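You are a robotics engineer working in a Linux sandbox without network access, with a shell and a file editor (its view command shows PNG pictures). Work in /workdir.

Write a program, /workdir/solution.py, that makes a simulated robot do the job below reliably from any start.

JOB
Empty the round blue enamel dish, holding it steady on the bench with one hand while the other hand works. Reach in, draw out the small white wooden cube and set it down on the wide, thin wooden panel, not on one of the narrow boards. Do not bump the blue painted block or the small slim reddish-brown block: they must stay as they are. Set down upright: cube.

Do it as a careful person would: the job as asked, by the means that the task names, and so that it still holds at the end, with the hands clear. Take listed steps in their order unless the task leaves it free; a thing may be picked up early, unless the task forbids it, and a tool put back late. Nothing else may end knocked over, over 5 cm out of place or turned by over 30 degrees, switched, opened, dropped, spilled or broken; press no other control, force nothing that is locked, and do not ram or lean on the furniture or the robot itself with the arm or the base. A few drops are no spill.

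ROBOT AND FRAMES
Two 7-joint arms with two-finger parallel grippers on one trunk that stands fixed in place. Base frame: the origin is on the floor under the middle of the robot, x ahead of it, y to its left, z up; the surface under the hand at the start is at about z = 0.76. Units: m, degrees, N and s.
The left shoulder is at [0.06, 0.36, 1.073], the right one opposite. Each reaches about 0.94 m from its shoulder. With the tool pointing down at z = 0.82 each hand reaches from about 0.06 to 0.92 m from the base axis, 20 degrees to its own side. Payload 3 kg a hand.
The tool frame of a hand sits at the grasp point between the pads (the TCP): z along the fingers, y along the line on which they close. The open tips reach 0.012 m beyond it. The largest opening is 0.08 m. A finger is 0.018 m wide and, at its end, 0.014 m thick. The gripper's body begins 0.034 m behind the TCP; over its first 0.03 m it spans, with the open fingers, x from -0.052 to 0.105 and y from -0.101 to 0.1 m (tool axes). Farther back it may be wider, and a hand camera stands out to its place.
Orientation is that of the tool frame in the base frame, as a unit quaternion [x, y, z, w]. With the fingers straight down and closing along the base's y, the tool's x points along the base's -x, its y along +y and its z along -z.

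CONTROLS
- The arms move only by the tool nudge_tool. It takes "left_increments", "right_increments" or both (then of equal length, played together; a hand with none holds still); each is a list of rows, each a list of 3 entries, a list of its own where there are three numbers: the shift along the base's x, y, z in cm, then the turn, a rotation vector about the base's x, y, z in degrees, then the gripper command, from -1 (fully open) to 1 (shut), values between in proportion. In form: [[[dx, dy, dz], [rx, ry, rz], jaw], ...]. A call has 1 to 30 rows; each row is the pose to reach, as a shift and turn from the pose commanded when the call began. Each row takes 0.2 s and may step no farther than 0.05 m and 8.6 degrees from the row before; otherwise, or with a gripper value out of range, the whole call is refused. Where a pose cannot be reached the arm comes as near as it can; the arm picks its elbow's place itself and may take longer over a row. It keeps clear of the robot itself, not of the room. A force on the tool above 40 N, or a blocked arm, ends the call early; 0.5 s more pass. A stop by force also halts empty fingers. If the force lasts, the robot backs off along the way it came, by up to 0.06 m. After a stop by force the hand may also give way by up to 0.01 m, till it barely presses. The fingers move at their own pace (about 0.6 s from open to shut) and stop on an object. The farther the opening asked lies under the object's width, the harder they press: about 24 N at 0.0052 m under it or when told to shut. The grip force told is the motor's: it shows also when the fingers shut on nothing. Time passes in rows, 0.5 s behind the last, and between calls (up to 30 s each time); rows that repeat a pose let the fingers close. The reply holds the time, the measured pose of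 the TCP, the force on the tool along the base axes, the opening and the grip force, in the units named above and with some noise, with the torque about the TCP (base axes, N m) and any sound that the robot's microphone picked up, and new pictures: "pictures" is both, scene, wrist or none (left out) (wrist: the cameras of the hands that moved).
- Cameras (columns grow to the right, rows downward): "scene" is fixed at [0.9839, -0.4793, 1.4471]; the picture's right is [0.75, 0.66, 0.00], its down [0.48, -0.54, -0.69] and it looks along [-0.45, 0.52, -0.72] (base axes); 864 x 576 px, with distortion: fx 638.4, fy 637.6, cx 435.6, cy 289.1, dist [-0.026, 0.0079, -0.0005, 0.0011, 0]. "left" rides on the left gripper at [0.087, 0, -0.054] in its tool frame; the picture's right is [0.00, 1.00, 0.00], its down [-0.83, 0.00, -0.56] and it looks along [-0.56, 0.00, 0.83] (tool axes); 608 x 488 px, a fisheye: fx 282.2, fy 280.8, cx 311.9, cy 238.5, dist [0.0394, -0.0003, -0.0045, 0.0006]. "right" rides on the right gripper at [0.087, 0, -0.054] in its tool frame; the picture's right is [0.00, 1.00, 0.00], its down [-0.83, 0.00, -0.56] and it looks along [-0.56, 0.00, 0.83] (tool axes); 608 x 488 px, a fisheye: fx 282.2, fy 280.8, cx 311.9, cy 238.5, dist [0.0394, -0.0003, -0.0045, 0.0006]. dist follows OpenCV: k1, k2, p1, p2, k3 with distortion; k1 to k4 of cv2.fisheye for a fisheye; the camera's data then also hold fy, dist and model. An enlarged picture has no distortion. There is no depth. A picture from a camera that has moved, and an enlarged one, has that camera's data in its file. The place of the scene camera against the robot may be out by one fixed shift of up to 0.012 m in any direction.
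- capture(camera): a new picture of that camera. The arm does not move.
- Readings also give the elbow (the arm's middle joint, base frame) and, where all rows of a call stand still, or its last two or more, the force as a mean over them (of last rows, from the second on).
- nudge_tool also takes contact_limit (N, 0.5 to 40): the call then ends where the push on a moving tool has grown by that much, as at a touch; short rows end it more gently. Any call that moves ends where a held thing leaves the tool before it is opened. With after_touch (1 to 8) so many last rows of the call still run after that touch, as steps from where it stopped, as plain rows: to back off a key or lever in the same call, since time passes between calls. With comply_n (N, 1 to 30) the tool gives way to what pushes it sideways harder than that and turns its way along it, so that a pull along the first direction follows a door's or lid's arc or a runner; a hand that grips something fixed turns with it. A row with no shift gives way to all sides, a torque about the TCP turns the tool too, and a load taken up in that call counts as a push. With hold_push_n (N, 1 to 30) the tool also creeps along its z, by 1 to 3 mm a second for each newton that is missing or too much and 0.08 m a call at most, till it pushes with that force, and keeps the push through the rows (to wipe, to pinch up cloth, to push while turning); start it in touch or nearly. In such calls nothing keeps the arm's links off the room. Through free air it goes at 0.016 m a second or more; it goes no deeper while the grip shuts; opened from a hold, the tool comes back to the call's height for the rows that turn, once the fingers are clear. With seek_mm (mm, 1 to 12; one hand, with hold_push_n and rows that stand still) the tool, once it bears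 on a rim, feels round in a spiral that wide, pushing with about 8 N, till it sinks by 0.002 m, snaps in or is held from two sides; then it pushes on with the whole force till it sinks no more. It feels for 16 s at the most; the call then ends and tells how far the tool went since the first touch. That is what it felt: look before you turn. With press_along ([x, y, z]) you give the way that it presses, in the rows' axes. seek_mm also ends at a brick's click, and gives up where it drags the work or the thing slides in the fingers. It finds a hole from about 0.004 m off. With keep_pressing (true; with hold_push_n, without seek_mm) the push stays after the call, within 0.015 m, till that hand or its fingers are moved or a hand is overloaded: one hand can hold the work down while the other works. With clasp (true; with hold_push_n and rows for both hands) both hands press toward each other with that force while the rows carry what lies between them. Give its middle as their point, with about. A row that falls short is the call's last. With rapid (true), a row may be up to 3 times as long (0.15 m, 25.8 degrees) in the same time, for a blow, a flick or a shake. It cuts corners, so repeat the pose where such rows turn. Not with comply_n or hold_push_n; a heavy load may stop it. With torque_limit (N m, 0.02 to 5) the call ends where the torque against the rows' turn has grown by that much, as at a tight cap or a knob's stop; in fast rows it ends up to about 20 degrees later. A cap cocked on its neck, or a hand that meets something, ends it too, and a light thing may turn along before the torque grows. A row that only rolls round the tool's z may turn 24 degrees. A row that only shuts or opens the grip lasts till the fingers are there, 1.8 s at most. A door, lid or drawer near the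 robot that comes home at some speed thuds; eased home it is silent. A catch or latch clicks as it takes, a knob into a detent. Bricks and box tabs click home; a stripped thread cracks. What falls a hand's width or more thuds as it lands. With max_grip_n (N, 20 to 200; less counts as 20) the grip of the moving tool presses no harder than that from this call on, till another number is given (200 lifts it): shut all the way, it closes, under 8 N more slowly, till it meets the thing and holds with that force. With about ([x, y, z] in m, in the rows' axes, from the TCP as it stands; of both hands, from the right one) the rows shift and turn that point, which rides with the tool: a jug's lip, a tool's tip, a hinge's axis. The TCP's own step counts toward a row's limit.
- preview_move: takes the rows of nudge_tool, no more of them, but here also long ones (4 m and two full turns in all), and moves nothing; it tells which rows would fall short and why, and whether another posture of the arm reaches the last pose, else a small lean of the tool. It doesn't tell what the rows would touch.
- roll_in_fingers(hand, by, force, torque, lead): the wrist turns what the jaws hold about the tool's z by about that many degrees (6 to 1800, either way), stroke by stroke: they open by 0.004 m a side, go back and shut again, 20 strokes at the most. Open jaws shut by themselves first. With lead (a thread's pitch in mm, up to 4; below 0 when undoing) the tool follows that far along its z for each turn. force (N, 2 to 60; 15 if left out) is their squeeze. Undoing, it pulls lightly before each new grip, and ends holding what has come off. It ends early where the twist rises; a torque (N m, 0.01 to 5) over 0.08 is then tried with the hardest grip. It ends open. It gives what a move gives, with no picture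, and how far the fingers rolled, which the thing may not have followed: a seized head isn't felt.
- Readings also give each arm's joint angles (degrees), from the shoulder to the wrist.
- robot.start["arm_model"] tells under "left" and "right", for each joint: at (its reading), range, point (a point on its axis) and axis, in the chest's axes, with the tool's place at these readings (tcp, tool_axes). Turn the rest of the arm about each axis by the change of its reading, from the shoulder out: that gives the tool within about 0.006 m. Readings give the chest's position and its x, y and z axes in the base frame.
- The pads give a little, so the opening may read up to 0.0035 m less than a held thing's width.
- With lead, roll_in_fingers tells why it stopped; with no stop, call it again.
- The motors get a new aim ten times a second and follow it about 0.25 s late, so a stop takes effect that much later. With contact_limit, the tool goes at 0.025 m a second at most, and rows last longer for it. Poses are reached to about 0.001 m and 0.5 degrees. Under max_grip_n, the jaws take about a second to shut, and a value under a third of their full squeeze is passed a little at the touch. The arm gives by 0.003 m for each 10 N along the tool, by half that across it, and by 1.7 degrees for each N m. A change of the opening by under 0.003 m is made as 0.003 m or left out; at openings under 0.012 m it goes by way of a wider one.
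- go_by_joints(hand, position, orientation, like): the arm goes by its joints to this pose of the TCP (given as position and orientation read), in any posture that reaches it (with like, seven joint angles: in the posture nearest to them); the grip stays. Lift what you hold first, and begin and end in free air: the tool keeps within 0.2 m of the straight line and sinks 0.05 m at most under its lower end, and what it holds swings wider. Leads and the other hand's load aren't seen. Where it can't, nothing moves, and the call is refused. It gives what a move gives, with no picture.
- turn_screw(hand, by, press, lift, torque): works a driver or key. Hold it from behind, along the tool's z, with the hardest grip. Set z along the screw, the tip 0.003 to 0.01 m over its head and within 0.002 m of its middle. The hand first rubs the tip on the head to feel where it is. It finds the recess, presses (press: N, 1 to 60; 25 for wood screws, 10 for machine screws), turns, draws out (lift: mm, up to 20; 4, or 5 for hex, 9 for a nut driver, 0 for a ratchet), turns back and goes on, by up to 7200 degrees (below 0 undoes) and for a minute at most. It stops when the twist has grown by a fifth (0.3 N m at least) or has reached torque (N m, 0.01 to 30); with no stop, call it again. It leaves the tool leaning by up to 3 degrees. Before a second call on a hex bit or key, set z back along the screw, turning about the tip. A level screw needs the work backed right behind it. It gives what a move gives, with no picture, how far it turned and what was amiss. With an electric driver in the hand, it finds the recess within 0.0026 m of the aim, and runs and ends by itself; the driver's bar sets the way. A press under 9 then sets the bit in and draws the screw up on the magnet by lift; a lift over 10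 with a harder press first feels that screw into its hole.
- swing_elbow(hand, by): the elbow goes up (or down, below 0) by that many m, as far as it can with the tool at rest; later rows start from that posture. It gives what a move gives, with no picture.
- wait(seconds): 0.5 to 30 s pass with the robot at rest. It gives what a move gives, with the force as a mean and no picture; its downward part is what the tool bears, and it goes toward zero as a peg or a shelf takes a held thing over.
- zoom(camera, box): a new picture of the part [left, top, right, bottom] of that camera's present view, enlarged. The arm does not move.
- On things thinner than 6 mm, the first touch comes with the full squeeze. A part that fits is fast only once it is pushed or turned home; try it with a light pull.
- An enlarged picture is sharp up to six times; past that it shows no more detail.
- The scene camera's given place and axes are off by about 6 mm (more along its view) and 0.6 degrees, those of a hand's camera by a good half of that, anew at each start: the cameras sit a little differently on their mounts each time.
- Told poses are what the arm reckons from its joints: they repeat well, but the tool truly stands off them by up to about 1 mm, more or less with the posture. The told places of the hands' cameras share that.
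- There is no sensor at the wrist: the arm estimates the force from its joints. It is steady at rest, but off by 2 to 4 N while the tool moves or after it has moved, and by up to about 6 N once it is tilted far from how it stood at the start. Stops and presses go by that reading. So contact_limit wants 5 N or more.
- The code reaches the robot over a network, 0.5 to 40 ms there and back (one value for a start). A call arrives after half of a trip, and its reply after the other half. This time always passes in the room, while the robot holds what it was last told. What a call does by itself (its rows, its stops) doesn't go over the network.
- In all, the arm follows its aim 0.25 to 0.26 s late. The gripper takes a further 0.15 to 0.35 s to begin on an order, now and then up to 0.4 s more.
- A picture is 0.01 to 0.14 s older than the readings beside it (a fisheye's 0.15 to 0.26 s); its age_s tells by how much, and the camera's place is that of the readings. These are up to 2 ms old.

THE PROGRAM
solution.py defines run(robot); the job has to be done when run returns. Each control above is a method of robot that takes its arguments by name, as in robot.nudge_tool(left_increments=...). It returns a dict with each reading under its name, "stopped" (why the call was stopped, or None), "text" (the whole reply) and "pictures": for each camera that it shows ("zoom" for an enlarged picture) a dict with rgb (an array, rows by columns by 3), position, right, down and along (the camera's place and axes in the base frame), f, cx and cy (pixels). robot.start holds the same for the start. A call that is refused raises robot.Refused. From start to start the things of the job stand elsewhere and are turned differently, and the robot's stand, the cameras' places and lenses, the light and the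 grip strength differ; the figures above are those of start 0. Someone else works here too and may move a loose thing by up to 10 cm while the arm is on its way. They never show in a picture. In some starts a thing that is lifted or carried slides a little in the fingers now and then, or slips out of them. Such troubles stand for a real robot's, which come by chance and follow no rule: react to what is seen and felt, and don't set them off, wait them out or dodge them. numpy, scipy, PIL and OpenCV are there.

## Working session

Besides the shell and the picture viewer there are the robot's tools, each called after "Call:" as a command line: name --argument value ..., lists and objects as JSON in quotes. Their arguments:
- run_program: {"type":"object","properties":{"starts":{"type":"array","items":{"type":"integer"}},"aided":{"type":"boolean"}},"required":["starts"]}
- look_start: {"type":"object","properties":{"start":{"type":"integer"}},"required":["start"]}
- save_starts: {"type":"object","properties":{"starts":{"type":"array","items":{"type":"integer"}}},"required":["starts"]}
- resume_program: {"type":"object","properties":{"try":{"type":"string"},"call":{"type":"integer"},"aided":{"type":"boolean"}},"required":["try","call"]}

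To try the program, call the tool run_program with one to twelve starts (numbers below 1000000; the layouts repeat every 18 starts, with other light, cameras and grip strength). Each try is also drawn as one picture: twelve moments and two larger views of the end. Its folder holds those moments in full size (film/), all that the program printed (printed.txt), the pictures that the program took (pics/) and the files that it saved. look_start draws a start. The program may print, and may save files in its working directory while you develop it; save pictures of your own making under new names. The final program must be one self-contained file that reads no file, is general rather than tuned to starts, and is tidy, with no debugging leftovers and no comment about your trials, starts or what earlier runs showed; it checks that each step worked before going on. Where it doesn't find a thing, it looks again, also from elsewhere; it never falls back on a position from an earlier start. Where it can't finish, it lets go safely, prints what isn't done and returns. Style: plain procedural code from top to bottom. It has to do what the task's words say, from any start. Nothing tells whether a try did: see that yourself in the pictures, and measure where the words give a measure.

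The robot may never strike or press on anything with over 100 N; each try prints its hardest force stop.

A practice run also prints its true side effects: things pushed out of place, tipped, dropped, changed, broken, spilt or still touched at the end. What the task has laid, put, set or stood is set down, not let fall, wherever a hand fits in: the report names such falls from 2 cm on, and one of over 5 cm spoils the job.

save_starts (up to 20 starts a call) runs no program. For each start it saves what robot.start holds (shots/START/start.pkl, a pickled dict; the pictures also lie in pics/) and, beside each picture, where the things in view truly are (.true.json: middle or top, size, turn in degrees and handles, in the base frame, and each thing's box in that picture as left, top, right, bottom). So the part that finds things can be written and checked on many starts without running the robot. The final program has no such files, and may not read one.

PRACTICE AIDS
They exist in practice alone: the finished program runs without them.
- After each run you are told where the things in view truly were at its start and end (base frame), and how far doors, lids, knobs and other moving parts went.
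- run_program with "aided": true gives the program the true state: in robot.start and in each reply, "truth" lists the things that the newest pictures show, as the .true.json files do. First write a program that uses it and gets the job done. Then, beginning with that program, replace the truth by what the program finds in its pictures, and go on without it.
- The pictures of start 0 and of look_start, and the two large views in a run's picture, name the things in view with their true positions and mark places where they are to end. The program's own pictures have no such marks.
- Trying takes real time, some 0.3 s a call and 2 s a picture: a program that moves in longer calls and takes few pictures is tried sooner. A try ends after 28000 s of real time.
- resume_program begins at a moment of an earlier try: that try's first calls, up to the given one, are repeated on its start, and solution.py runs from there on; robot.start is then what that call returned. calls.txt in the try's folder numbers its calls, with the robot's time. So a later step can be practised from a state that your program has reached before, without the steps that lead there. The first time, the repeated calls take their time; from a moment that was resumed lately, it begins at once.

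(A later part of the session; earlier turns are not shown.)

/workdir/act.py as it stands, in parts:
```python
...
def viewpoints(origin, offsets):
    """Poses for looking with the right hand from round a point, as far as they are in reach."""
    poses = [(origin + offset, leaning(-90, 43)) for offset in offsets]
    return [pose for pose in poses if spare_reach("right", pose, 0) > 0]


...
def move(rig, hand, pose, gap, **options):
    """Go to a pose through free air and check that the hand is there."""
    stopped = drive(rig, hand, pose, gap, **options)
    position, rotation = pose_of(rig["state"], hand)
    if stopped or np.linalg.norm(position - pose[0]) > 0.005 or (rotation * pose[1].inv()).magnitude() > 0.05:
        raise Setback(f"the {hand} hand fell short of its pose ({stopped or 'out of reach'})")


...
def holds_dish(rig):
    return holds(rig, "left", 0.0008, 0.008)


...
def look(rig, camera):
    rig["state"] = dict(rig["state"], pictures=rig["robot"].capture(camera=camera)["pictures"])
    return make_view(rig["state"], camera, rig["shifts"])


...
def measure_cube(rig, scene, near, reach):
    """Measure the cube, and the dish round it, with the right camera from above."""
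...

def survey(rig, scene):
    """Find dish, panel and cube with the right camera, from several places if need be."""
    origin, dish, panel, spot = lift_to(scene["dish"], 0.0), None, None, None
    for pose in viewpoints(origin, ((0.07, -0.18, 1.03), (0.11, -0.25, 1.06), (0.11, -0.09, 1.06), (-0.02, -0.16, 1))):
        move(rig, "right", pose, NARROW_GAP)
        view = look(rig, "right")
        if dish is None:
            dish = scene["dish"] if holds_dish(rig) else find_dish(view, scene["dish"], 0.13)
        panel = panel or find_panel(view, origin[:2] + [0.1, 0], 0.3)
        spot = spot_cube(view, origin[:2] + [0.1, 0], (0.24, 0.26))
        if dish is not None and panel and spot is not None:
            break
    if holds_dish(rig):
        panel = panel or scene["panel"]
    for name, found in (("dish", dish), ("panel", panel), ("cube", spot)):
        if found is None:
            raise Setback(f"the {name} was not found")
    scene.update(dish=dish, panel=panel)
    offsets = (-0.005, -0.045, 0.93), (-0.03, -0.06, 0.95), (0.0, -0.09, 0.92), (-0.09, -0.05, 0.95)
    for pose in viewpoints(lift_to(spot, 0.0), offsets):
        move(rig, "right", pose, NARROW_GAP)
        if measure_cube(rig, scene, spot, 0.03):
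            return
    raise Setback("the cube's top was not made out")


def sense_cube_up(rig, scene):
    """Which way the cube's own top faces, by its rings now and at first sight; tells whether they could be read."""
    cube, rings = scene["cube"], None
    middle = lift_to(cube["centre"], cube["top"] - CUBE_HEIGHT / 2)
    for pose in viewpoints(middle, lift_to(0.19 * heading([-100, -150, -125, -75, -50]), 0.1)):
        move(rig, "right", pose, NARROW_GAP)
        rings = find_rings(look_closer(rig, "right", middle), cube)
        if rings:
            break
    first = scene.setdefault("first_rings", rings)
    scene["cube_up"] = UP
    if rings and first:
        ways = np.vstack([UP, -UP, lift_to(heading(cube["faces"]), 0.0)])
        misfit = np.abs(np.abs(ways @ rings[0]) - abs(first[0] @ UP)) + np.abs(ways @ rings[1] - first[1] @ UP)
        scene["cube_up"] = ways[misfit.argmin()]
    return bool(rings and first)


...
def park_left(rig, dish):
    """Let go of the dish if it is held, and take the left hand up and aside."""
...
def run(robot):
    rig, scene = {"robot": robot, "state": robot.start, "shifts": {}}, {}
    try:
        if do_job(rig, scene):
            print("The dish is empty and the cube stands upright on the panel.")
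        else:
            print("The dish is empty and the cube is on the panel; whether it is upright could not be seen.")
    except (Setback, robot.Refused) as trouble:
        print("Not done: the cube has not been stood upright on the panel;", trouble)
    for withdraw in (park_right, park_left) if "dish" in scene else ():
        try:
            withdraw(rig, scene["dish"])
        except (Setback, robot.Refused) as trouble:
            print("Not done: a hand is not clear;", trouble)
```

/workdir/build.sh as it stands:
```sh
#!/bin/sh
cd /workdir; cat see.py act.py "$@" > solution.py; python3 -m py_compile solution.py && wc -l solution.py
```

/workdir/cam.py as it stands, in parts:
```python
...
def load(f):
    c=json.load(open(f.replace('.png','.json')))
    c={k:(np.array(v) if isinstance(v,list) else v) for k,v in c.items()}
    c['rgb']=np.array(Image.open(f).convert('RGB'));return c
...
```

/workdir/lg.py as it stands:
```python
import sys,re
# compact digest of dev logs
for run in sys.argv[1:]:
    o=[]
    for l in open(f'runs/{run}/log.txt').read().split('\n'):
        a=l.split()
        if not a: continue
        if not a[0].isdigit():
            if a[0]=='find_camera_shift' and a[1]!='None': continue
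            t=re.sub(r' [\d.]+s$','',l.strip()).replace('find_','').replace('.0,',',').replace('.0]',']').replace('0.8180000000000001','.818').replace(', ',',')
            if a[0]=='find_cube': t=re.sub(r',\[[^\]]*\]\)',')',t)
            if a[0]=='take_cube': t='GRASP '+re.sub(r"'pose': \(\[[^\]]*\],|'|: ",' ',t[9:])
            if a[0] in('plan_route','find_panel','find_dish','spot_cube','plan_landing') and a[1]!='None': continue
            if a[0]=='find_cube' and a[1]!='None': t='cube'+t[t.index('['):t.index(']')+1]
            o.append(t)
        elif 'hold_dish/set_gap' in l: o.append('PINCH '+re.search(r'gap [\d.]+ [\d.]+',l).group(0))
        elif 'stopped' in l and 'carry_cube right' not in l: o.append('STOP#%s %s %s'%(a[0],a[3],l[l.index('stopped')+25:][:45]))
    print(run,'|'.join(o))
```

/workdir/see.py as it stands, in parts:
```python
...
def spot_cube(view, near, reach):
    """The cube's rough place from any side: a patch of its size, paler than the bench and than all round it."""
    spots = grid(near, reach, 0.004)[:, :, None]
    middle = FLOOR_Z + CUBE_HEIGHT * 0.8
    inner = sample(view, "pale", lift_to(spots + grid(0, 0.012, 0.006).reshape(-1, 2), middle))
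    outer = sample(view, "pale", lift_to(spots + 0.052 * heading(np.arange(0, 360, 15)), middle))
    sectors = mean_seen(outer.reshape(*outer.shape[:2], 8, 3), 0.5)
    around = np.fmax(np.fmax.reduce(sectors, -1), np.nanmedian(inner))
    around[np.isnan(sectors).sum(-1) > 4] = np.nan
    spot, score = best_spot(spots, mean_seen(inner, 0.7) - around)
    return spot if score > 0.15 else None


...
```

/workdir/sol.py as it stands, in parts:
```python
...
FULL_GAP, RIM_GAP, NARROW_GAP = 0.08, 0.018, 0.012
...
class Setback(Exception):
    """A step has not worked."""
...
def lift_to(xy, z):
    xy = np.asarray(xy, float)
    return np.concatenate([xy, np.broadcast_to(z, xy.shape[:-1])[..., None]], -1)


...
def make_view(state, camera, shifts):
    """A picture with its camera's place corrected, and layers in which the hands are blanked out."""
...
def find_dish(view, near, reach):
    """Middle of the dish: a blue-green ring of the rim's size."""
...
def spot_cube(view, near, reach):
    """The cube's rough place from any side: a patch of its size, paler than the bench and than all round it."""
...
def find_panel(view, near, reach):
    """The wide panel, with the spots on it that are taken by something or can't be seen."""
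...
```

```bash
cd /workdir && python3 lg.py 019_start26 019_start32 019_start20 019_start31 | sed 's/rings ([^|]*)|//g; s/cube\[[^|]*\]|//g'; grep -n "grip_cube/reach_in" -B3 -A2 runs/019_start32/log.txt | sed 's/(.enam[^)]*)//' | cut -c1-230 | sed -n 8,16p; ./build.sh dbg.py
```

```text
019_start26 UP True [0,0,1] true tilt 0 at [2,-0]|FAKE|plan_pinch 37|PINCH gap 0.0026 21.6|UP True [0,0,1] true tilt 0 at [1,1]|FAKE|GRASP tilt 49 toward -88 depth 0.010 room 0.0036|rings None|rings None|rings None|UP True [0,0,1] true tilt 0 at [44,-168]|FAKE|GRASP tilt 33 toward 136 TIP|UP True [0.7,-0.7,0] true tilt 90 at [34,-157]|GRASP tilt 49 toward -42 TIP|rings None|rings None|rings None|UP True [0,0,1] true tilt 0 at [47,-171]|GRASP tilt 49 toward -128 depth 0.010 room 0.0456|rings None|UP True [0,0,1] true tilt 0 at [207,-10]
019_start32 UP True [0,0,1] true tilt 0 at [1,-0]|FAKE|plan_pinch 37|PINCH gap 0.0027 21.0|UP True [0,0,1] true tilt 0 at [1,0]|FAKE|GRASP tilt 49 toward -88 depth 0.010 room 0.0034|rings None|rings None|UP True [0,0,1] true tilt 0 at [44,-166]|FAKE|GRASP tilt 33 toward 136 TIP|STOP#53 grip_cube/reach_in and): the force on the tool changed by as muc|STOP#54 grip_cube/reach_in and): the force on the tool changed by as muc|rings None|rings None|UP True [0,0,1] true tilt 0 at [-13,-194]|FAKE|GRASP tilt 37 toward -46 depth 0.010 room 0.0430|rings None|rings None|UP True [0,0,1] true tilt 0 at [46,-167]|FAKE|GRASP tilt 33 toward 137 TIP|UP True [0.7,-0.7,0] true tilt 90 at [34,-159]|GRASP tilt 49 toward -43 TIP|rings None|rings None|UP True [0,0,1] true tilt 0 at [45,-170]|GRASP tilt 49 toward -130 depth 0.010 room 0.0474|rings None|UP True [0,0,1] true tilt 0 at [189,-14]
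019_start20 UP True [0,0,1] true tilt 0 at [0,0]|FAKE|plan_pinch 37|PINCH gap 0.0026 22.0|UP True [0,0,1] true tilt 0 at [0,2]|FAKE|GRASP tilt 49 toward -88 depth 0.010 room 0.0035|rings None|UP True [0,0,1] true tilt 0 at [52,-166]|FAKE|GRASP tilt 49 toward -43 TIP|UP True [-0.8,0.6,0] true tilt 90 at [61,-177]|FAKE|GRASP tilt 49 toward -40 TIP|rings None|rings None|rings None|UP True [-0,-0,-1] true tilt 172 at [72,-188]|GRASP tilt 49 toward -131 depth 0.010 room 0.0322|UP True [-0,-0,-1] true tilt 180 at [47,-166]|GRASP tilt 49 toward -43 TIP|UP True [0.7,-0.7,0] true tilt 90 at [57,-177]|GRASP tilt 49 toward -44 TIP|UP True [0,0,1] true tilt 0 at [71,-190]|GRASP tilt 49 toward -138 depth 0.010 room 0.0322|UP True [0,0,1] true tilt 0 at [194,-9]
019_start31 UP True [0,0,1] true tilt 0 at [1,-1]|FAKE|plan_pinch 37|PINCH gap 0.0027 24.1|UP True [0,0,1] true tilt 0 at [1,1]|FAKE|GRASP tilt 49 toward -88 depth 0.005 room 0.0067|rings None|rings None|rings None|UP True [0,0,1] true tilt 0 at [48,-167]|FAKE|GRASP tilt 33 toward 138 TIP|UP True [0.7,-0.7,0] true tilt 90 at [37,-157]|GRASP tilt 49 toward -44 TIP|rings None|rings None|rings None|UP True [0,0,1] true tilt 0 at [49,-170]|GRASP tilt 49 toward -131 depth 0.010 room 0.0507|rings None|UP True [0,0,1] true tilt 0 at [193,-11]
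85-51 59.9 nud tip_cube/move right [0.4561, -0.129, 0.9039] F [-1.9, 1.9, 0.6] gap 0.06 0.1   ('cube', [0.479, -0.148, 0.78], -47.0, 0) J 128.6 -81.6
86-    GRASP tilt 33 toward 136 TIP
87-52 61.2 nud grip_cube/move right [0.4565, -0.1289, 0.8231] F [0.2, 1.5, -1.5] gap 0.06 0.1   ('cube', [0.421, -0.175, 0.78], -49.0, 0) J 115.2 -63.9
88:53 62.5 nud grip_cube/reach_in right [0.4606, -0.133, 0.8149] F [-1.0, 2.9, 1.2] gap 0.06 0.1 stopped in row 1 (right hand): the force on the tool changed by as muc  ('cube', [0.421, -0.175, 0.78], -49.0, 0) J 112.8 -61.9
89:54 63.5 nud grip_cube/reach_in right [0.4607, -0.1329, 0.8149] F [-1.7, 2.8, 1.3] gap 0.06 0.1 stopped in row 1 (right hand): the force on the tool changed by as muc  ('cube', [0.422, -0.176, 0.78], -49.0, 0) J 112.8 -61.9
90-55 65.0 nud park_right/free_right right [0.4145, -0.087, 0.9352] F [-0.1, 1.9, -0.7] gap 0.06 0.1   ('cube', [0.422, -0.176, 0.78], -49.0, 0) J 141.4 -89.0
91-56 68.3 nud park_right/park right [0.4543, -0.2017, 1.0007] F [0.2, 2.5, -1.7] gap 0.012 0.3   ('cube', [0.422, -0.176, 0.78], -49.0, 0) J 136.6 -130.8
--
119-    plan_route [[0.4252, -0.1807, 0.82], [0.4401, -0.1742, 0.82], [0.4849, -0.1545, 0.82]] 0.5s
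900 solution.py
```

Call:
run_program --starts '[8,204,205]' --aided true

```text
start 8: the program ran to its end; ended at 195 s after 157 calls; force stops 0; side effects: none; picture: runs/020_start8/film.png
truly, at the start (base frame, m): enamel dish middle [0.6, 0.06, 0.778], turned -90.0 degrees; cube offcut middle [0.601, 0.059, 0.784], turned -90.0 degrees; spare panel top top [0.835, 0.06, 0.778], turned -90.0 degrees; painted offcut middle [0.83, 0.199, 0.793], turned -90.0 degrees; slim offcut middle [0.837, -0.082, 0.788], turned -90.0 degrees; yellow tape lock middle [0.777, -0.205, 0.799], slid to 0.0 (shut 0.0, open 0.01); yellow tape measure middle [0.77, -0.245, 0.795], turned 80.0 degrees; yellow tape hook middle [0.772, -0.233, 0.769], slid to -0.0 (shut 0.0, open 0.554); red pencil middle [0.91, -0.29, 0.764], turned -10.0 degrees; small try square middle [0.893, -0.47, 0.765], turned 0.0 degrees; spare panel middle [0.835, 0.06, 0.769], turned -89.0 degrees
truly, at the end (base frame, m): enamel dish middle [0.598, 0.059, 0.778], turned -92.0 degrees; cube offcut middle [0.807, 0.051, 0.798], turned -23.0 degrees; spare panel top top [0.835, 0.06, 0.778], turned -90.0 degrees; painted offcut middle [0.83, 0.199, 0.793], turned -90.0 degrees; slim offcut middle [0.837, -0.082, 0.788], turned -90.0 degrees; yellow tape lock middle [0.777, -0.205, 0.799], slid to 0.0 (shut 0.0, open 0.01); yellow tape measure middle [0.77, -0.245, 0.795], turned 80.0 degrees; yellow tape hook middle [0.772, -0.233, 0.769], slid to -0.0 (shut 0.0, open 0.554); sanding block middle [0.78, 0.39, 0.775], turned -5.0 degrees; front nail middle [0.93, 0.405, 0.818], slid to 0.0 (shut 0.0, open 0.029); spare panel middle [0.835, 0.06, 0.769], turned -89.0 degrees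; red pencil middle [0.91, -0.29, 0.764], turned -10.0 degrees; small try square middle [0.893, -0.47, 0.765], turned 0.0 degrees; middle nail middle [0.99, 0.405, 0.818], slid to 0.0 (shut 0.0, open 0.029); nailed block middle [0.99, 0.405, 0.782], turned 0.0 degrees
truly, parts that move: yellow tape lock slides from 0 (shut) to 10 (open) mm: 0 at the start, 0 to 0 on the way, 0 at the end; yellow tape hook slides from 0 (shut) to 554 (open) mm: -0 at the start, -0 to -0 on the way, -0 at the end; front nail slides from 0 (shut) to 29 (open) mm: 0 at the start, 0 to 0 on the way, 0 at the end; tool drawer slides from 0 (shut) to 320 (open) mm: 0 at the start, 0 to 0 on the way, 0 at the end; middle nail slides from 0 (shut) to 29 (open) mm: 0 at the start, 0 to 0 on the way, 0 at the end; sundries drawer slides from 0 (shut) to 320 (open) mm: 0 at the start, 0 to 0 on the way, 0 at the end
Trying again: the right hand fell short of its pose (stopped in row 4 (right hand): the held thing left the tool; the commanded pose is now the measured one)
Trying again: the right hand missed the cube
Trying again: the right hand fell short of its pose (stopped in row 3 (right hand): the held thing left the tool; the commanded pose is now the measured one)
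The dish is empty and the cube stands upright on the panel.

start 204: the program ran to its end; ended at 318 s after 268 calls; force stops 0; side effects: none; picture: runs/020_start204/film.png
truly, at the start (base frame, m): enamel dish middle [0.519, 0.02, 0.778], turned -90.0 degrees; cube offcut middle [0.52, 0.019, 0.784], turned -90.0 degrees; spare panel top top [0.754, 0.02, 0.778], turned -90.0 degrees; painted offcut middle [0.749, 0.159, 0.793], turned -90.0 degrees; slim offcut middle [0.756, -0.122, 0.788], turned -90.0 degrees; yellow tape lock middle [0.696, -0.245, 0.799], slid to 0.0 (shut 0.0, open 0.01); yellow tape measure middle [0.689, -0.285, 0.795], turned 80.0 degrees; sanding block middle [0.699, 0.35, 0.775], turned -5.0 degrees; yellow tape hook middle [0.691, -0.273, 0.769], slid to -0.0 (shut 0.0, open 0.554); front nail middle [0.849, 0.365, 0.818], slid to 0.0 (shut 0.0, open 0.029); spare panel middle [0.754, 0.02, 0.769], turned -89.0 degrees; red pencil middle [0.829, -0.33, 0.764], turned -10.0 degrees; small try square middle [0.843, -0.47, 0.765], turned 0.0 degrees
truly, at the end (base frame, m): enamel dish middle [0.518, 0.019, 0.778], turned -92.0 degrees; cube offcut middle [0.706, 0.004, 0.798], turned 87.0 degrees; spare panel top top [0.754, 0.02, 0.778], turned -90.0 degrees; painted offcut middle [0.749, 0.159, 0.793], turned -90.0 degrees; slim offcut middle [0.756, -0.122, 0.788], turned -90.0 degrees; yellow tape lock middle [0.696, -0.245, 0.799], slid to 0.0 (shut 0.0, open 0.01); yellow tape measure middle [0.689, -0.285, 0.795], turned 80.0 degrees; yellow tape hook middle [0.691, -0.273, 0.769], slid to -0.0 (shut 0.0, open 0.554); sanding block middle [0.699, 0.35, 0.775], turned -5.0 degrees; front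 nail middle [0.849, 0.365, 0.818], slid to 0.0 (shut 0.0, open 0.029); spare panel middle [0.754, 0.02, 0.769], turned -89.0 degrees; red pencil middle [0.829, -0.33, 0.764], turned -10.0 degrees; small try square middle [0.843, -0.47, 0.765], turned 0.0 degrees; middle nail middle [0.909, 0.365, 0.818], slid to 0.0 (shut 0.0, open 0.029); nailed block middle [0.909, 0.365, 0.782], turned 0.0 degrees
truly, parts that move: yellow tape lock slides from 0 (shut) to 10 (open) mm: 0 at the start, 0 to 0 on the way, 0 at the end; yellow tape hook slides from 0 (shut) to 554 (open) mm: -0 at the start, -0 to -0 on the way, -0 at the end; front nail slides from 0 (shut) to 29 (open) mm: 0 at the start, 0 to 0 on the way, 0 at the end; sundries drawer slides from 0 (shut) to 320 (open) mm: 0 at the start, 0 to 0 on the way, 0 at the end; tool drawer slides from 0 (shut) to 320 (open) mm: 0 at the start, 0 to 0 on the way, 0 at the end; middle nail slides from 0 (shut) to 29 (open) mm: 0 at the start, 0 to 0 on the way, 0 at the end; back nail slides from 0 (shut) to 29 (open) mm: 0 at the start, 0 to 0 on the way, 0 at the end
Trying again: the right hand fell short of its pose (stopped in row 4 (right hand): the held thing left the tool; the commanded pose is now the measured one)
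Trying again: the right hand fell short of its pose (stopped in row 4 (right hand): the held thing left the tool; the commanded pose is now the measured one)
Trying again: the right hand fell short of its pose (stopped in row 9 (right hand): the held thing left the tool; the commanded pose is now the measured one)
Trying again: the cube has left the fingers
Trying again: the cube's top was not made out
Trying again: the cube's top was not made out
Trying again: the cube's top was not made out
Trying again: the cube's top was not made out
Trying again: the cube's top was not made out
Trying again: the right hand fell short of its pose (stopped in row 3 (right hand): the held thing left the tool; the commanded pose is now the measured one)
Trying again: the right hand fell short of its pose (stopped in row 4 (right hand): the held thing left the tool; the commanded pose is now the measured one)
The dish is empty and the cube stands upright on the panel.

start 205: the program ran to its end; ended at 150 s after 121 calls; force stops 0; side effects: none; picture: runs/020_start205/film.png
truly, at the start (base frame, m): enamel dish middle [0.481, -0.03, 0.778], turned -90.0 degrees; cube offcut middle [0.482, -0.031, 0.784], turned -90.0 degrees; spare panel top top [0.716, -0.03, 0.778], turned -90.0 degrees; painted offcut middle [0.711, 0.109, 0.793], turned -90.0 degrees; slim offcut middle [0.718, -0.172, 0.788], turned -90.0 degrees; yellow tape lock middle [0.658, -0.295, 0.799], slid to 0.0 (shut 0.0, open 0.01); sanding block middle [0.661, 0.3, 0.775], turned -5.0 degrees; yellow tape measure middle [0.651, -0.335, 0.795], turned 80.0 degrees; yellow tape hook middle [0.653, -0.323, 0.769], slid to -0.0 (shut 0.0, open 0.554); front nail middle [0.811,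 0.315, 0.818], slid to 0.0 (shut 0.0, open 0.029); middle nail middle [0.871, 0.315, 0.818], slid to 0.0 (shut 0.0, open 0.029); nailed block middle [0.871, 0.315, 0.782], turned 0.0 degrees; spare panel middle [0.716, -0.03, 0.769], turned -89.0 degrees; back nail middle [0.931, 0.315, 0.818], slid to 0.0 (shut 0.0, open 0.029)
truly, at the end (base frame, m): enamel dish middle [0.485, -0.027, 0.778], turned -85.0 degrees; cube offcut middle [0.688, -0.041, 0.798], turned -109.0 degrees; spare panel top top [0.716, -0.03, 0.778], turned -90.0 degrees; painted offcut middle [0.711, 0.109, 0.793], turned -90.0 degrees; slim offcut middle [0.718, -0.172, 0.788], turned -90.0 degrees; yellow tape lock middle [0.658, -0.295, 0.799], slid to 0.0 (shut 0.0, open 0.01); yellow tape measure middle [0.651, -0.335, 0.795], turned 80.0 degrees; yellow tape hook middle [0.653, -0.323, 0.769], slid to -0.0 (shut 0.0, open 0.554); sanding block middle [0.661, 0.3, 0.775], turned -5.0 degrees; front nail middle [0.811, 0.315, 0.818], slid to 0.0 (shut 0.0, open 0.029); spare panel middle [0.716, -0.03, 0.769], turned -89.0 degrees; red pencil middle [0.791, -0.38, 0.764], turned -10.0 degrees; middle nail middle [0.871, 0.315, 0.818], slid to 0.0 (shut 0.0, open 0.029); small try square middle [0.843, -0.52, 0.765], turned 0.0 degrees; nailed block middle [0.871, 0.315, 0.782], turned 0.0 degrees; sundries drawer middle [0.593, -0.01, 0.632], slid to 0.0 (shut 0.0, open 0.32)
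truly, parts that move: yellow tape lock slides from 0 (shut) to 10 (open) mm: 0 at the start, 0 to 0 on the way, 0 at the end; yellow tape hook slides from 0 (shut) to 554 (open) mm: -0 at the start, -0 to -0 on the way, -0 at the end; front nail slides from 0 (shut) to 29 (open) mm: 0 at the start, 0 to 0 on the way, 0 at the end; middle nail slides from 0 (shut) to 29 (open) mm: 0 at the start, 0 to 0 on the way, 0 at the end; back nail slides from 0 (shut) to 29 (open) mm: 0 at the start, 0 to 0 on the way, 0 at the end; sundries drawer slides from 0 (shut) to 320 (open) mm: 0 at the start, 0 to 0 on the way, 0 at the end
Trying again: the right hand fell short of its pose (stopped in row 5 (right hand): the held thing left the tool; the commanded pose is now the measured one)
The dish is empty and the cube stands upright on the panel.
```

```bash
cd /workdir && python3 lg.py 020_start8 020_start204 020_start205 | sed 's/rings ([^|]*)|//g; s/): the held thing left the tool; the comman//g'; grep -n "left the tool\|cube None" -B1 runs/020_start204/log.txt | grep "nud\|cap" | sed 's/(.enam[^)]*)//; s/stopped in.*tool; the comman//' | cut -c1-200 | head -30
```

```text
020_start8 cube[-1.3,0.8]|UP True [0,0,1] true tilt 0 at [1,-1]|plan_pinch 37|PINCH gap 0.0027 16.2|cube[-0.8,1.1]|UP True [0,0,1] true tilt 0 at [1,1]|cube[-0.4,-0.9]|GRASP tilt 43 toward -89 depth 0.010 room 0.0051|STOP#32 carry_cube/move and): the held thing left the tool; the comma|cube[-2.2,0.4]|UP True [0.1,1,0] true tilt 90 at [-5,-17]|cube[-2,-0.5]|GRASP tilt 43 toward -96 depth 0.001 room 0.0058|cube[-0.8,-1.8]|UP True [-0.7,0.7,0] true tilt 90 at [48,-168]|GRASP tilt 33 toward 137 TIP|cube[-1.2,-1.9]|UP True [-0.7,0.7,0] true tilt 90 at [-6,-130]|cube[-1.8,-3]|GRASP tilt 49 toward -134 depth 0.010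 room 0.0463|cube[-1.3,-1.8]|UP True [-0.7,0.7,0] true tilt 90 at [48,-167]|GRASP tilt 33 toward 136 TIP|cube[-2.1,-0.5]|rings None|rings None|rings None|UP True [0,0,1] true tilt 0 at [38,-158]|cube[-3.4,-3.2]|GRASP tilt 49 toward -132 depth 0.010 room 0.0629|STOP#122 carry_cube/move and): the held thing left the tool; the comma|cube[-1.5,-0.5]|UP True [0,0,1] true tilt 0 at [33,-164]|cube[-3.7,-3.1]|GRASP tilt 49 toward -133 depth 0.010 room 0.0624|cube[-1.8,-0.1]|rings None|UP True [0,0,1] true tilt 0 at [209,-8]
020_start204 cube[-0.5,-0.8]|UP True [0,0,1] true tilt 0 at [1,1]|plan_pinch 37|PINCH gap 0.0025 24.1|cube[-0.9,-1.8]|UP True [0,0,1] true tilt 0 at [1,1]|cube[-0.5,-2.8]|GRASP tilt 49 toward -89 depth 0.005 room 0.0066|STOP#32 carry_cube/move and): the held thing left the tool; the comma|cube[-1.3,-1.1]|UP True [0,0,1] true tilt 0 at [2,-8]|cube[-1.8,-2.9]|GRASP tilt 49 toward -98 depth 0.005 room 0.0053|STOP#47 carry_cube/move and): the held thing left the tool; the comma|cube[-1.6,-1.8]|UP True [0.1,1,0] true tilt 90 at [-8,-1]|cube[-1.7,-2.5]|GRASP tilt 49 toward -97 depth 0.001 room 0.0049|STOP#64 carry_cube/move and): the held thing left the tool; the comma|cube[1.4,-4]|UP True [0.9,0.5,0] true tilt 90 at [-34,-195]|cube[3.2,-5.5]|GRASP tilt 43 toward -58 depth 0.010 room 0.0479|cube[-1.7,-4.9]|UP True [0.7,-0.7,0] true tilt 90 at [51,-164]|cube[-3.8,-5.7]|GRASP tilt 49 toward -133 depth 0.010 room 0.0474|cube[-1.5,-4.8]|UP True [0.7,-0.7,0] true tilt 90 at [49,-164]|GRASP tilt 49 toward -44 TIP|cube None|cube None|cube None|cube None|cube None|cube None|cube None|cube None|cube None|cube None|cube None|cube None|cube None|cube None|cube None|cube None|cube None|cube None|cube None|cube None|spot_cube None|cube[-2.5,-3.5]|UP True [0.5,-0.9,0] true tilt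 90 at [94,-224]|cube[-1.9,-1.9]|GRASP tilt 25 toward -60 depth -0.003 room 0.0032|cube[-1,-4.4]|UP True [0.7,-0.7,0] true tilt 90 at [43,-167]|GRASP tilt 49 toward -43 TIP|cube[-0.2,-3]|UP True [0,0,1] true tilt 0 at [53,-182]|cube[-3,-4.5]|GRASP tilt 49 toward -137 depth 0.010 room 0.0478|STOP#221 carry_cube/move and): the held thing left the tool; the comma|cube[0.8,-3.5]|UP True [0,0,1] true tilt 0 at [59,-158]|cube[2.4,-2.3]|GRASP tilt 25 toward -18 depth 0.010 room 0.0193|STOP#236 carry_cube/move and): the held thing left the tool; the comma|cube[0.7,-2.5]|UP True [0,0,1] true tilt 0 at [60,-159]|cube[-1.2,-4.8]|GRASP tilt 49 toward -123 depth 0.010 room 0.0217|cube[1.1,-2.4]|UP True [0,0,1] true tilt 0 at [188,-13]
020_start205 cube[-1.9,0.7]|UP True [0,0,1] true tilt 0 at [2,-1]|plan_pinch 45|PINCH gap 0.003 17.0|cube[-1.7,0.5]|UP True [0,0,1] true tilt 0 at [3,-1]|cube[-1.7,-0.1]|GRASP tilt 49 toward -80 depth 0.010 room 0.0031|STOP#33 carry_cube/move and): the held thing left the tool; the comma|cube[-0.7,-0.4]|UP True [1,-0.3,0] true tilt 90 at [41,-93]|cube[-1.9,-3.3]|GRASP tilt 49 toward -107 depth 0.010 room 0.0199|cube[-1,-0.4]|UP True [0.7,-0.7,0] true tilt 90 at [47,-167]|cube[-3.2,-2.6]|GRASP tilt 49 toward -134 depth 0.010 room 0.0501|cube[-0.1,-0.3]|UP True [0.7,-0.7,0] true tilt 90 at [45,-166]|GRASP tilt 49 toward -44 TIP|cube[-1.1,1]|UP True [0,0,1] true tilt 0 at [59,-181]|cube[-3.6,-0.6]|GRASP tilt 49 toward -137 depth 0.010 room 0.0424|cube[-1.4,0.8]|UP True [0,0,1] true tilt 0 at [205,-13]
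55-31 35.0 nud grip_cube/set_gap right [0.5188, 0.0089, 0.7985] F [-2.2, 0.9, 1.7] gap 0.0394 24.3   ('cube', [0.519, 0.019, 0.784], -91.0, 0) J 17.4 15.8
56:32 36.2 nud carry_cube/move right [0.5184, 0.0094, 0.8433] F [0.7, 3.3, -0.8] gap 0.0 16.6 stopped in row 4 (right hand): the held thing left the tool; the comma  ('cube', [0.519, 0.009, 0.784], -1
81-46 51.6 nud grip_cube/set_gap right [0.5174, 0.0057, 0.7987] F [-3.1, 2.2, 1.3] gap 0.0389 23.4   ('cube', [0.518, 0.009, 0.784], -101.0, 0) J 15.9 19.0
82:47 53.1 nud carry_cube/move right [0.5168, 0.0068, 0.8432] F [-0.3, 1.3, -0.1] gap 0.0187 0.0 stopped in row 4 (right hand): the held thing left the tool; the comma  ('cube', [0.51, 0.015, 0.784], 
109-63 71.8 nud carry_cube/move right [0.5136, -0.1132, 0.8472] F [0.5, 3.4, 1.0] gap 0.04 24.4   ('cube', [0.518, -0.106, 0.829], 163.0, 90) J 1.8 22.4
110:64 74.0 nud carry_cube/move right [0.5595, -0.1486, 0.8467] F [-1.7, 1.0, 0.6] gap 0.0113 0.0 stopped in row 9 (right hand): the held thing left the tool; the comma  ('cube', [0.483, -0.181, 0.781
186-116 141.9 nud carry_cube/move right [0.5705, -0.1566, 0.8122] F [1.0, 1.6, -0.8] gap 0.0385 21.9   ('cube', [0.578, -0.162, 0.801], 39.0, 8) J 68.5 -42.3
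187:117 143.2 nud tip_cube/carry_cube right [0.5708, -0.1568, 0.7892] F [1.2, 2.1, -0.5] gap 0.0065 0.0 stopped in row 1 (right hand): the held thing left the tool; the comma  ('cube', [0.613, -0.206,
194-122 151.0 cap measure_cube/look right [0.7445, 0.0885, 0.93] F [-0.7, 2.9, -0.1] gap 0.0121 0.1   ('cube', [0.612, -0.207, 0.78], 30.0, 90) J 46.9 -33.0
197-124 152.2 cap measure_cube/look right [0.7194, 0.0724, 0.9504] F [0.2, 1.3, -0.6] gap 0.0121 0.0   ('cube', [0.612, -0.207, 0.78], 30.0, 90) J 51.1 -35.4
200-126 153.4 cap measure_cube/look right [0.7507, 0.0424, 0.9192] F [-0.9, 3.1, 1.0] gap 0.0121 0.0   ('cube', [0.612, -0.207, 0.78], 30.0, 90) J 45.2 -34.0
203-128 154.8 cap measure_cube/look right [0.6601, 0.0829, 0.9498] F [-0.1, 2.5, 0.1] gap 0.0121 0.0   ('cube', [0.612, -0.207, 0.78], 30.0, 90) J 58.6 -35.7
210-132 160.2 cap measure_cube/look right [0.7489, 0.0848, 0.9292] F [-0.2, 0.8, 1.4] gap 0.0121 0.0   ('cube', [0.612, -0.207, 0.78], 30.0, 90) J 46.7 -34.2
213-134 161.4 cap measure_cube/look right [0.7238, 0.0689, 0.9511] F [0.1, 2.6, 0.1] gap 0.0121 0.0   ('cube', [0.612, -0.207, 0.78], 30.0, 90) J 50.3 -35.2
216-136 162.6 cap measure_cube/look right [0.7542, 0.0387, 0.9191] F [-2.8, 3.0, 0.8] gap 0.0121 0.1   ('cube', [0.612, -0.207, 0.78], 30.0, 90) J 44.4 -33.7
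219-138 164.0 cap measure_cube/look right [0.6637, 0.0795, 0.9502] F [0.3, 1.6, 0.3] gap 0.0121 0.0   ('cube', [0.612, -0.207, 0.78], 30.0, 90) J 58.4 -36.2
226-142 169.4 cap measure_cube/look right [0.7417, 0.0844, 0.9298] F [-0.9, 2.0, 0.3] gap 0.0121 0.0   ('cube', [0.612, -0.207, 0.78], 30.0, 90) J 47.9 -34.3
229-144 170.6 cap measure_cube/look right [0.7159, 0.0687, 0.9504] F [-0.1, 3.9, 0.2] gap 0.0121 0.2   ('cube', [0.612, -0.207, 0.78], 30.0, 90) J 52.2 -36.8
232-146 171.8 cap measure_cube/look right [0.7457, 0.0382, 0.9197] F [-1.9, 2.7, 2.2] gap 0.0121 0.0   ('cube', [0.612, -0.207, 0.78], 30.0, 90) J 46.5 -35.4
235-148 173.2 cap measure_cube/look right [0.6556, 0.0796, 0.9506] F [-0.1, 1.5, -0.5] gap 0.0121 0.1   ('cube', [0.612, -0.207, 0.78], 30.0, 90) J 59.9 -37.0
242-152 178.7 cap measure_cube/look right [0.7451, 0.0841, 0.9304] F [-1.4, -0.5, -0.2] gap 0.0121 0.0   ('cube', [0.612, -0.207, 0.78], 30.0, 90) J 47.4 -34.5
245-154 179.8 cap measure_cube/look right [0.7204, 0.0684, 0.9503] F [0.7, 0.4, 0.2] gap 0.0121 0.1   ('cube', [0.612, -0.207, 0.78], 30.0, 90) J 52.1 -37.4
248-156 181.1 cap measure_cube/look right [0.7501, 0.0389, 0.9197] F [-1.6, 3.4, 1.8] gap 0.0121 0.1   ('cube', [0.612, -0.207, 0.78], 30.0, 90) J 46.2 -35.8
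251-158 182.4 cap measure_cube/look right [0.6596, 0.0797, 0.9505] F [-1.2, 2.7, 0.1] gap 0.0121 0.1   ('cube', [0.612, -0.207, 0.78], 30.0, 90) J 59.9 -37.7
258-162 187.8 cap measure_cube/look right [0.7457, 0.088, 0.93] F [-1.9, 1.5, 0.5] gap 0.0121 0.0   ('cube', [0.612, -0.207, 0.78], 30.0, 90) J 47.6 -34.7
261-164 189.0 cap measure_cube/look right [0.7189, 0.0728, 0.9504] F [-0.8, 2.7, -1.5] gap 0.0121 0.1   ('cube', [0.612, -0.207, 0.78], 30.0, 90) J 52.5 -37.7
264-166 190.2 cap measure_cube/look right [0.7506, 0.0431, 0.9194] F [-2.3, 2.6, 1.3] gap 0.0121 0.0   ('cube', [0.612, -0.207, 0.78], 30.0, 90) J 46.7 -36.2
267-168 191.6 cap measure_cube/look right [0.6602, 0.0833, 0.95] F [-1.2, 1.4, -0.1] gap 0.0121 0.0   ('cube', [0.612, -0.207, 0.78], 30.0, 90) J 60.0 -37.7
345-220 258.9 nud grip_cube/set_gap right [0.5636, -0.1737, 0.7907] F [-2.6, 4.1, 1.4] gap 0.0369 23.5   ('cube', [0.571, -0.165, 0.78], 40.0, 0) J 54.1 -33.9
346:221 260.1 nud carry_cube/move right [0.5635, -0.1736, 0.8196] F [-0.6, 3.4, -1.9] gap 0.0 18.6 stopped in row 3 (right hand): the held thing left the tool; the comma  ('cube', [0.577, -0.141, 0.78
```

```bash
cd /workdir && python3 - <<'E'
a=open('act.py').read()
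i=a.index('def survey(');j=a.index('def sense_cube_up(')
a=a[:i]+'''def confirm_cube(rig, scene, spot):
    """Look down on a spot from close by; tells whether the cube was made out there."""
    offsets = (-0.005, -0.045, 0.93), (-0.03, -0.06, 0.95), (0.0, -0.09, 0.92), (-0.09, -0.05, 0.95)
    for pose in viewpoints(lift_to(spot, 0.0), offsets):
        move(rig, "right", pose, NARROW_GAP)
        if measure_cube(rig, scene, spot, 0.03):
            return True
    return False


def survey(rig, scene):
    """Look for dish, panel and cube with the right camera, from several places if need be; tells if all were found."""
    origin, dish, panel = scene["dish"], None, None
    offsets = (0.07, -0.18, 1.03), (0.11, -0.27, 1.06), (0.11, -0.09, 1.06), (-0.02, -0.16, 1.0)
    for pose in viewpoints(lift_to(origin, 0.0), offsets):
        move(rig, "right", pose, NARROW_GAP)
        view = look(rig, "right")
        if dish is None:
            dish = origin if holds_dish(rig) else find_dish(view, origin, 0.13)
        panel = panel or find_panel(view, origin + [0.1, 0], 0.3) or (holds_dish(rig) and scene["panel"])
        spot = spot_cube(view, origin + [0.1, -0.04], (0.24, 0.3))
        if dish is not None and panel and spot is not None:
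            scene.update(dish=dish, panel=panel)
            if confirm_cube(rig, scene, spot):
                return True
    return False


'''+a[j:]
o='''            survey(rig, scene)
'''
assert a.count(o)==1
a=a.replace(o,'''            if not survey(rig, scene):
                park_left(rig, scene["dish"])
                raise Setback("the dish, the panel and the cube were not all made out")
''')
open('act.py','w').write(a)
E
./build.sh && cp solution.py sol.py && cat > t21.py <<'E'
import pickle,re,glob
import sol
from sol import *
sc=[]
_b=sol.best_spot
def bs(a,b):
    o=_b(a,b);sc.append(o[1]);return o
sol.best_spot=bs
good=[];bad=[]
for R in sorted(glob.glob('runs/01[5-9]*')+glob.glob('runs/02*')):
    try: log=open(R+'/log.txt').read()
    except: continue
    sh=re.findall(r'find_camera_shift (\[.*\])',log)
    if len(sh)<2: continue
    shifts={'left':np.array(eval(sh[0])),'right':np.array(eval(sh[1]))}
    ns=[int(n) for n in re.findall(r'^(\d+) \S+ cap survey/look',log,re.M)][:14]
    dish=np.array(eval(re.search(r"'enam', (\[[^\]]*\])",log).group(1))[:2])
    for n in ns:
        st=pickle.load(open(R+'/st%03d.pkl'%n,'rb'))
        T={t['name']:t for t in st['truth'] or []}
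        sp=spot_cube(make_view(st,'right',shifts),dish+[.1,-.04],(.24,.3))
        c=T.get('cube offcut')
        e=None if sp is None or c is None else np.linalg.norm(sp-c['centre'][:2])
        if e is not None and e<.025: good.append(sc[-1])
        else: print(R,n,'score %.2f'%sc[-1],None if sp is None else np.round(sp-dish,3),c and np.round(np.array(c['centre'][:2])-dish,3))
print(len(good),np.round(np.percentile(good,[0,2,10,50,100]),2))
E
python3 t21.py
```

```text
845 solution.py
runs/016_start2 77 score 0.54 [ 0.068 -0.192] None
runs/019_start20 77 score 0.52 [ 0.072 -0.192] None
runs/020_start204 120 score 0.16 [0.228 0.116] [ 0.093 -0.227]
runs/020_start204 130 score 0.16 [0.232 0.112] [ 0.093 -0.227]
runs/020_start204 140 score 0.16 [0.228 0.112] [ 0.093 -0.227]
runs/020_start204 150 score 0.16 [0.228 0.112] [ 0.093 -0.227]
runs/020_start204 160 score 0.16 [0.232 0.112] [ 0.093 -0.227]
runs/020_start204 170 score 0.15 None [ 0.093 -0.227]
165 [0.31 0.34 0.41 0.49 0.7 ]
```

```bash
cd /workdir && sed -i 's/return spot if score > 0.15 else None/return spot if score > 0.2 else None/' see.py && sed -i 's/Not done: the cube has not been stood upright on the panel;/Not done: the cube has not been seen upright on the panel;/' act.py && ./build.sh && cp see.py keep/see3.py && cp act.py keep/act3.py && cp solution.py keep/v3.py && awk 'length>120' solution.py | wc -l; python3 -m pyflakes solution.py 2>&1 | head; python3 - <<'E'
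import re
s=open('/workdir/solution.py').read()
for n in re.findall(r'^def (\w+)',s,re.M)+re.findall(r'\b([A-Z][A-Z_]{1,})\b',s):
    if len(re.findall(r'\b'+n+r'\b',s))<2: print('single use',n)
E
sed -n '/^def is_wound_up/,$p' solution.py
```

```text
845 solution.py
0
python3.13: No module named pyflakes
single use INTER_LINEAR
single use MORPH_OPEN
single use CC_STAT_WIDTH
single use CC_STAT_HEIGHT
def is_wound_up(rig, hand):
    """Whether the first and third joints of an arm have turned far against each other."""
    angles = rig["state"][hand + "_joint angles"]
    return abs(angles[0] - angles[2]) > 120


def park(rig, hand, pose, gap):
    """Go to a pose high over the bench, and unwind the shoulder there if need be."""
    drive(rig, hand, pose, gap)
    if is_wound_up(rig, hand) and rig["state"][hand + "_position"][2] > RIM_Z + 0.13:
        robot = rig["robot"]
        rig["state"] = robot.go_by_joints(hand=hand, position=pose[0].tolist(), orientation=pose[1].as_quat().tolist(),
                                          like=robot.start[hand + "_joint angles"])
    if np.linalg.norm(pose_of(rig["state"], hand)[0] - pose[0]) > 0.01:
        raise Setback(f"the {hand} hand has not reached its place of rest")


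def park_left(rig, dish):
    """Let go of the dish if it is held, and take the left hand up and aside."""
    pose = pose_of(rig["state"], "left")
    if pose[0][2] < RIM_Z + 0.06:
        set_gap(rig, "left", RIM_GAP)
        move(rig, "left", backed(pose, 0, 0.03), RIM_GAP)
        move(rig, "left", backed(pose, 0.04, 0.09), RIM_GAP)
    aside = lift_to(dish + [0.02, 0.24], 1.0), pinch_pose(dish, 45)[1]
    if np.linalg.norm(pose[0] - aside[0]) > 0.02:
        park(rig, "left", aside, RIM_GAP)


def free_right(rig):
    """Lower and let go of what the right hand holds, and draw the hand back from the bench."""
    position, rotation = pose_of(rig["state"], "right")
    if holds_cube(rig):
        drive(rig, "right", (lift_to(position[:2], BENCH_Z + 0.02), rotation), 0, contact_limit=TOUCH)
        set_gap(rig, "right", rig["state"]["right_finger_gap"] + 0.012)
    if position[2] < RIM_Z + 0.1:
        drive(rig, "right", backed(pose_of(rig["state"], "right"), WAY_IN, 0.02), rig["state"]["right_finger_gap"])
    if rig["state"]["right_position"][2] < RIM_Z + 0.05:
        raise Setback("the right hand has not come away from the bench")


def park_right(rig, dish):
    free_right(rig)
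    park(rig, "right", (lift_to(dish + [0.02, -0.22], 1.0), leaning(-90, 43)), NARROW_GAP)


def hold_dish(rig, scene):
    """Pinch the rim with the left hand, after a close look at where the dish is now."""
    bearing, dish = plan_pinch(scene), scene["dish"]
    park_right(rig, dish)
    park_left(rig, dish)
    for back, rise in ((0.04, 0.09), (0.0, 0.035)):
        move(rig, "left", backed(pinch_pose(dish, bearing), back, rise), RIM_GAP)
        seen = find_dish(look(rig, "left"), dish, 0.03)
        if seen is None or np.linalg.norm(seen - dish) > 0.012:
            raise Setback("the dish is not where it was")
        dish = seen
    move(rig, "left", backed(pinch_pose(dish, bearing), 0, 0.015), RIM_GAP)
    reach_in(rig, "left", pinch_pose(dish, bearing), RIM_GAP)
    set_gap(rig, "left", 0, max_grip_n=20)
    if not holds_dish(rig):
        raise Setback("the left hand missed the rim")
    scene["dish"] = dish


def grip_cube(rig, grasp):
    move(rig, "right", backed(grasp["pose"], 0.04), grasp["gap"])
    reach_in(rig, "right", grasp["pose"], grasp["gap"])
    set_gap(rig, "right", 0)
    if not holds_cube(rig):
        raise Setback("the right hand missed the cube")


def carry_cube(rig, route, landing, gap):
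    """Carry the cube along a route, lower it till it stands and open the fingers."""
    for pose in route:
        move(rig, "right", pose, 0, step=0.025)
        if not holds_cube(rig):
            raise Setback("the cube has left the fingers")
    heights = [landing[0][2]]
    for _ in range(4):
        touched = drive(rig, "right", backed(landing, 0, -0.012), 0, contact_limit=TOUCH)
        height = rig["state"]["right_position"][2]
        if not holds_cube(rig):
            raise Setback("the cube has left the fingers")
        if touched and np.abs(np.array(heights) - height).min() < 0.004:
            set_gap(rig, "right", gap + 0.008)
            return
        heights.append(height)
    raise Setback("nothing was felt under the cube")


def shift_cube(rig, scene, grasp):
    """Look at the cube closely, take it and set it down at its next place."""
    left_pose = pose_of(rig["state"], "left")
    move(rig, "right", backed(grasp["pose"], WAY_IN, 0.02), grasp["gap"])
    for _ in range(3):
        aim = backed(grasp["pose"], 0.07)
        move(rig, "right", aim, grasp["gap"])
        grasp = measure_cube(rig, scene, scene["cube"]["centre"], 0.015) and best_grasp(grasp_options(scene), left_pose)
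        if not grasp:
            raise Setback("the cube can't be taken as it was seen")
        if (grasp["pose"][1] * aim[1].inv()).magnitude() < 0.25:
            break
    left = surface_points(left_pose, hand_boxes(0.003), 0.01)
    landing = plan_landing(scene, grasp, left)
    route = plan_route(scene, grasp, landing, left)
    grip_cube(rig, grasp)
    carry_cube(rig, route, landing, grasp["gap"])


def tip_cube(rig, scene, tipping):
    """Lift the lying cube a little, turn it about the line on which the fingers close and set it down again."""
    ends = tipping["pose"], tipping["landing"]
    left = surface_points(pose_of(rig["state"], "left"), hand_boxes(0.003), 0.01)
    if min(clearance(backed(pose, back, 0.02), hand_boxes(tipping["gap"]), left)
           for pose in ends for back in (0, WAY_IN / 2, WAY_IN)) < 0.01:
        park_left(rig, scene["dish"])
    move(rig, "right", backed(tipping["pose"], 0.04, 0.08), tipping["gap"])
    grip_cube(rig, tipping)
    carry_cube(rig, [backed(pose, 0, 0.022) for pose in ends], tipping["landing"], tipping["gap"])


def do_job(rig, scene):
    """Each pass looks at the bench anew and takes the next step; tells whether the cube was seen to end upright."""
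    for hand in ("left", "right"):
        calibrate(rig, hand)
    scene["dish"] = locate_dish(rig)
    set_down = False
    for _ in range(PASSES):
        try:
            if is_wound_up(rig, "right"):
                park_right(rig, scene["dish"])
            free_right(rig)
            if not holds_dish(rig):
                park_left(rig, scene["dish"])
            if not survey(rig, scene):
                park_left(rig, scene["dish"])
                raise Setback("the dish, the panel and the cube were not all made out")
            rings_read = sense_cube_up(rig, scene)
            spot, tipping = scene["cube"]["centre"], plan_tipping(scene)
            grasp = best_grasp(grasp_options(scene), pose_of(rig["state"], "left"))
            if is_upright(scene) and edge_room(scene["panel"], spot) > 0.035 and (set_down or not grasp):
                return rings_read
            if support(scene, spot)[0] == "dish" and not (holds_dish(rig) and grasp):
                hold_dish(rig, scene)
            elif tipping:
                tip_cube(rig, scene, tipping)
            elif grasp:
                set_down = False
                shift_cube(rig, scene, grasp)
                set_down = True
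            else:
                park_left(rig, scene["dish"])
                raise Setback("there is no room to take the cube")
        except (Setback, rig["robot"].Refused) as setback:
            print("Trying again:", setback)
    raise Setback("too many steps have failed")


def run(robot):
    rig, scene = {"robot": robot, "state": robot.start, "shifts": {}}, {}
    try:
        if do_job(rig, scene):
            print("The dish is empty and the cube stands upright on the panel.")
        else:
            print("The dish is empty and the cube is on the panel; whether it is upright could not be seen.")
    except (Setback, robot.Refused) as trouble:
        print("Not done: the cube has not been seen upright on the panel;", trouble)
    for withdraw in (park_right, park_left) if "dish" in scene else ():
        try:
            withdraw(rig, scene["dish"])
        except (Setback, robot.Refused) as trouble:
            print("Not done: a hand is not clear;", trouble)
```

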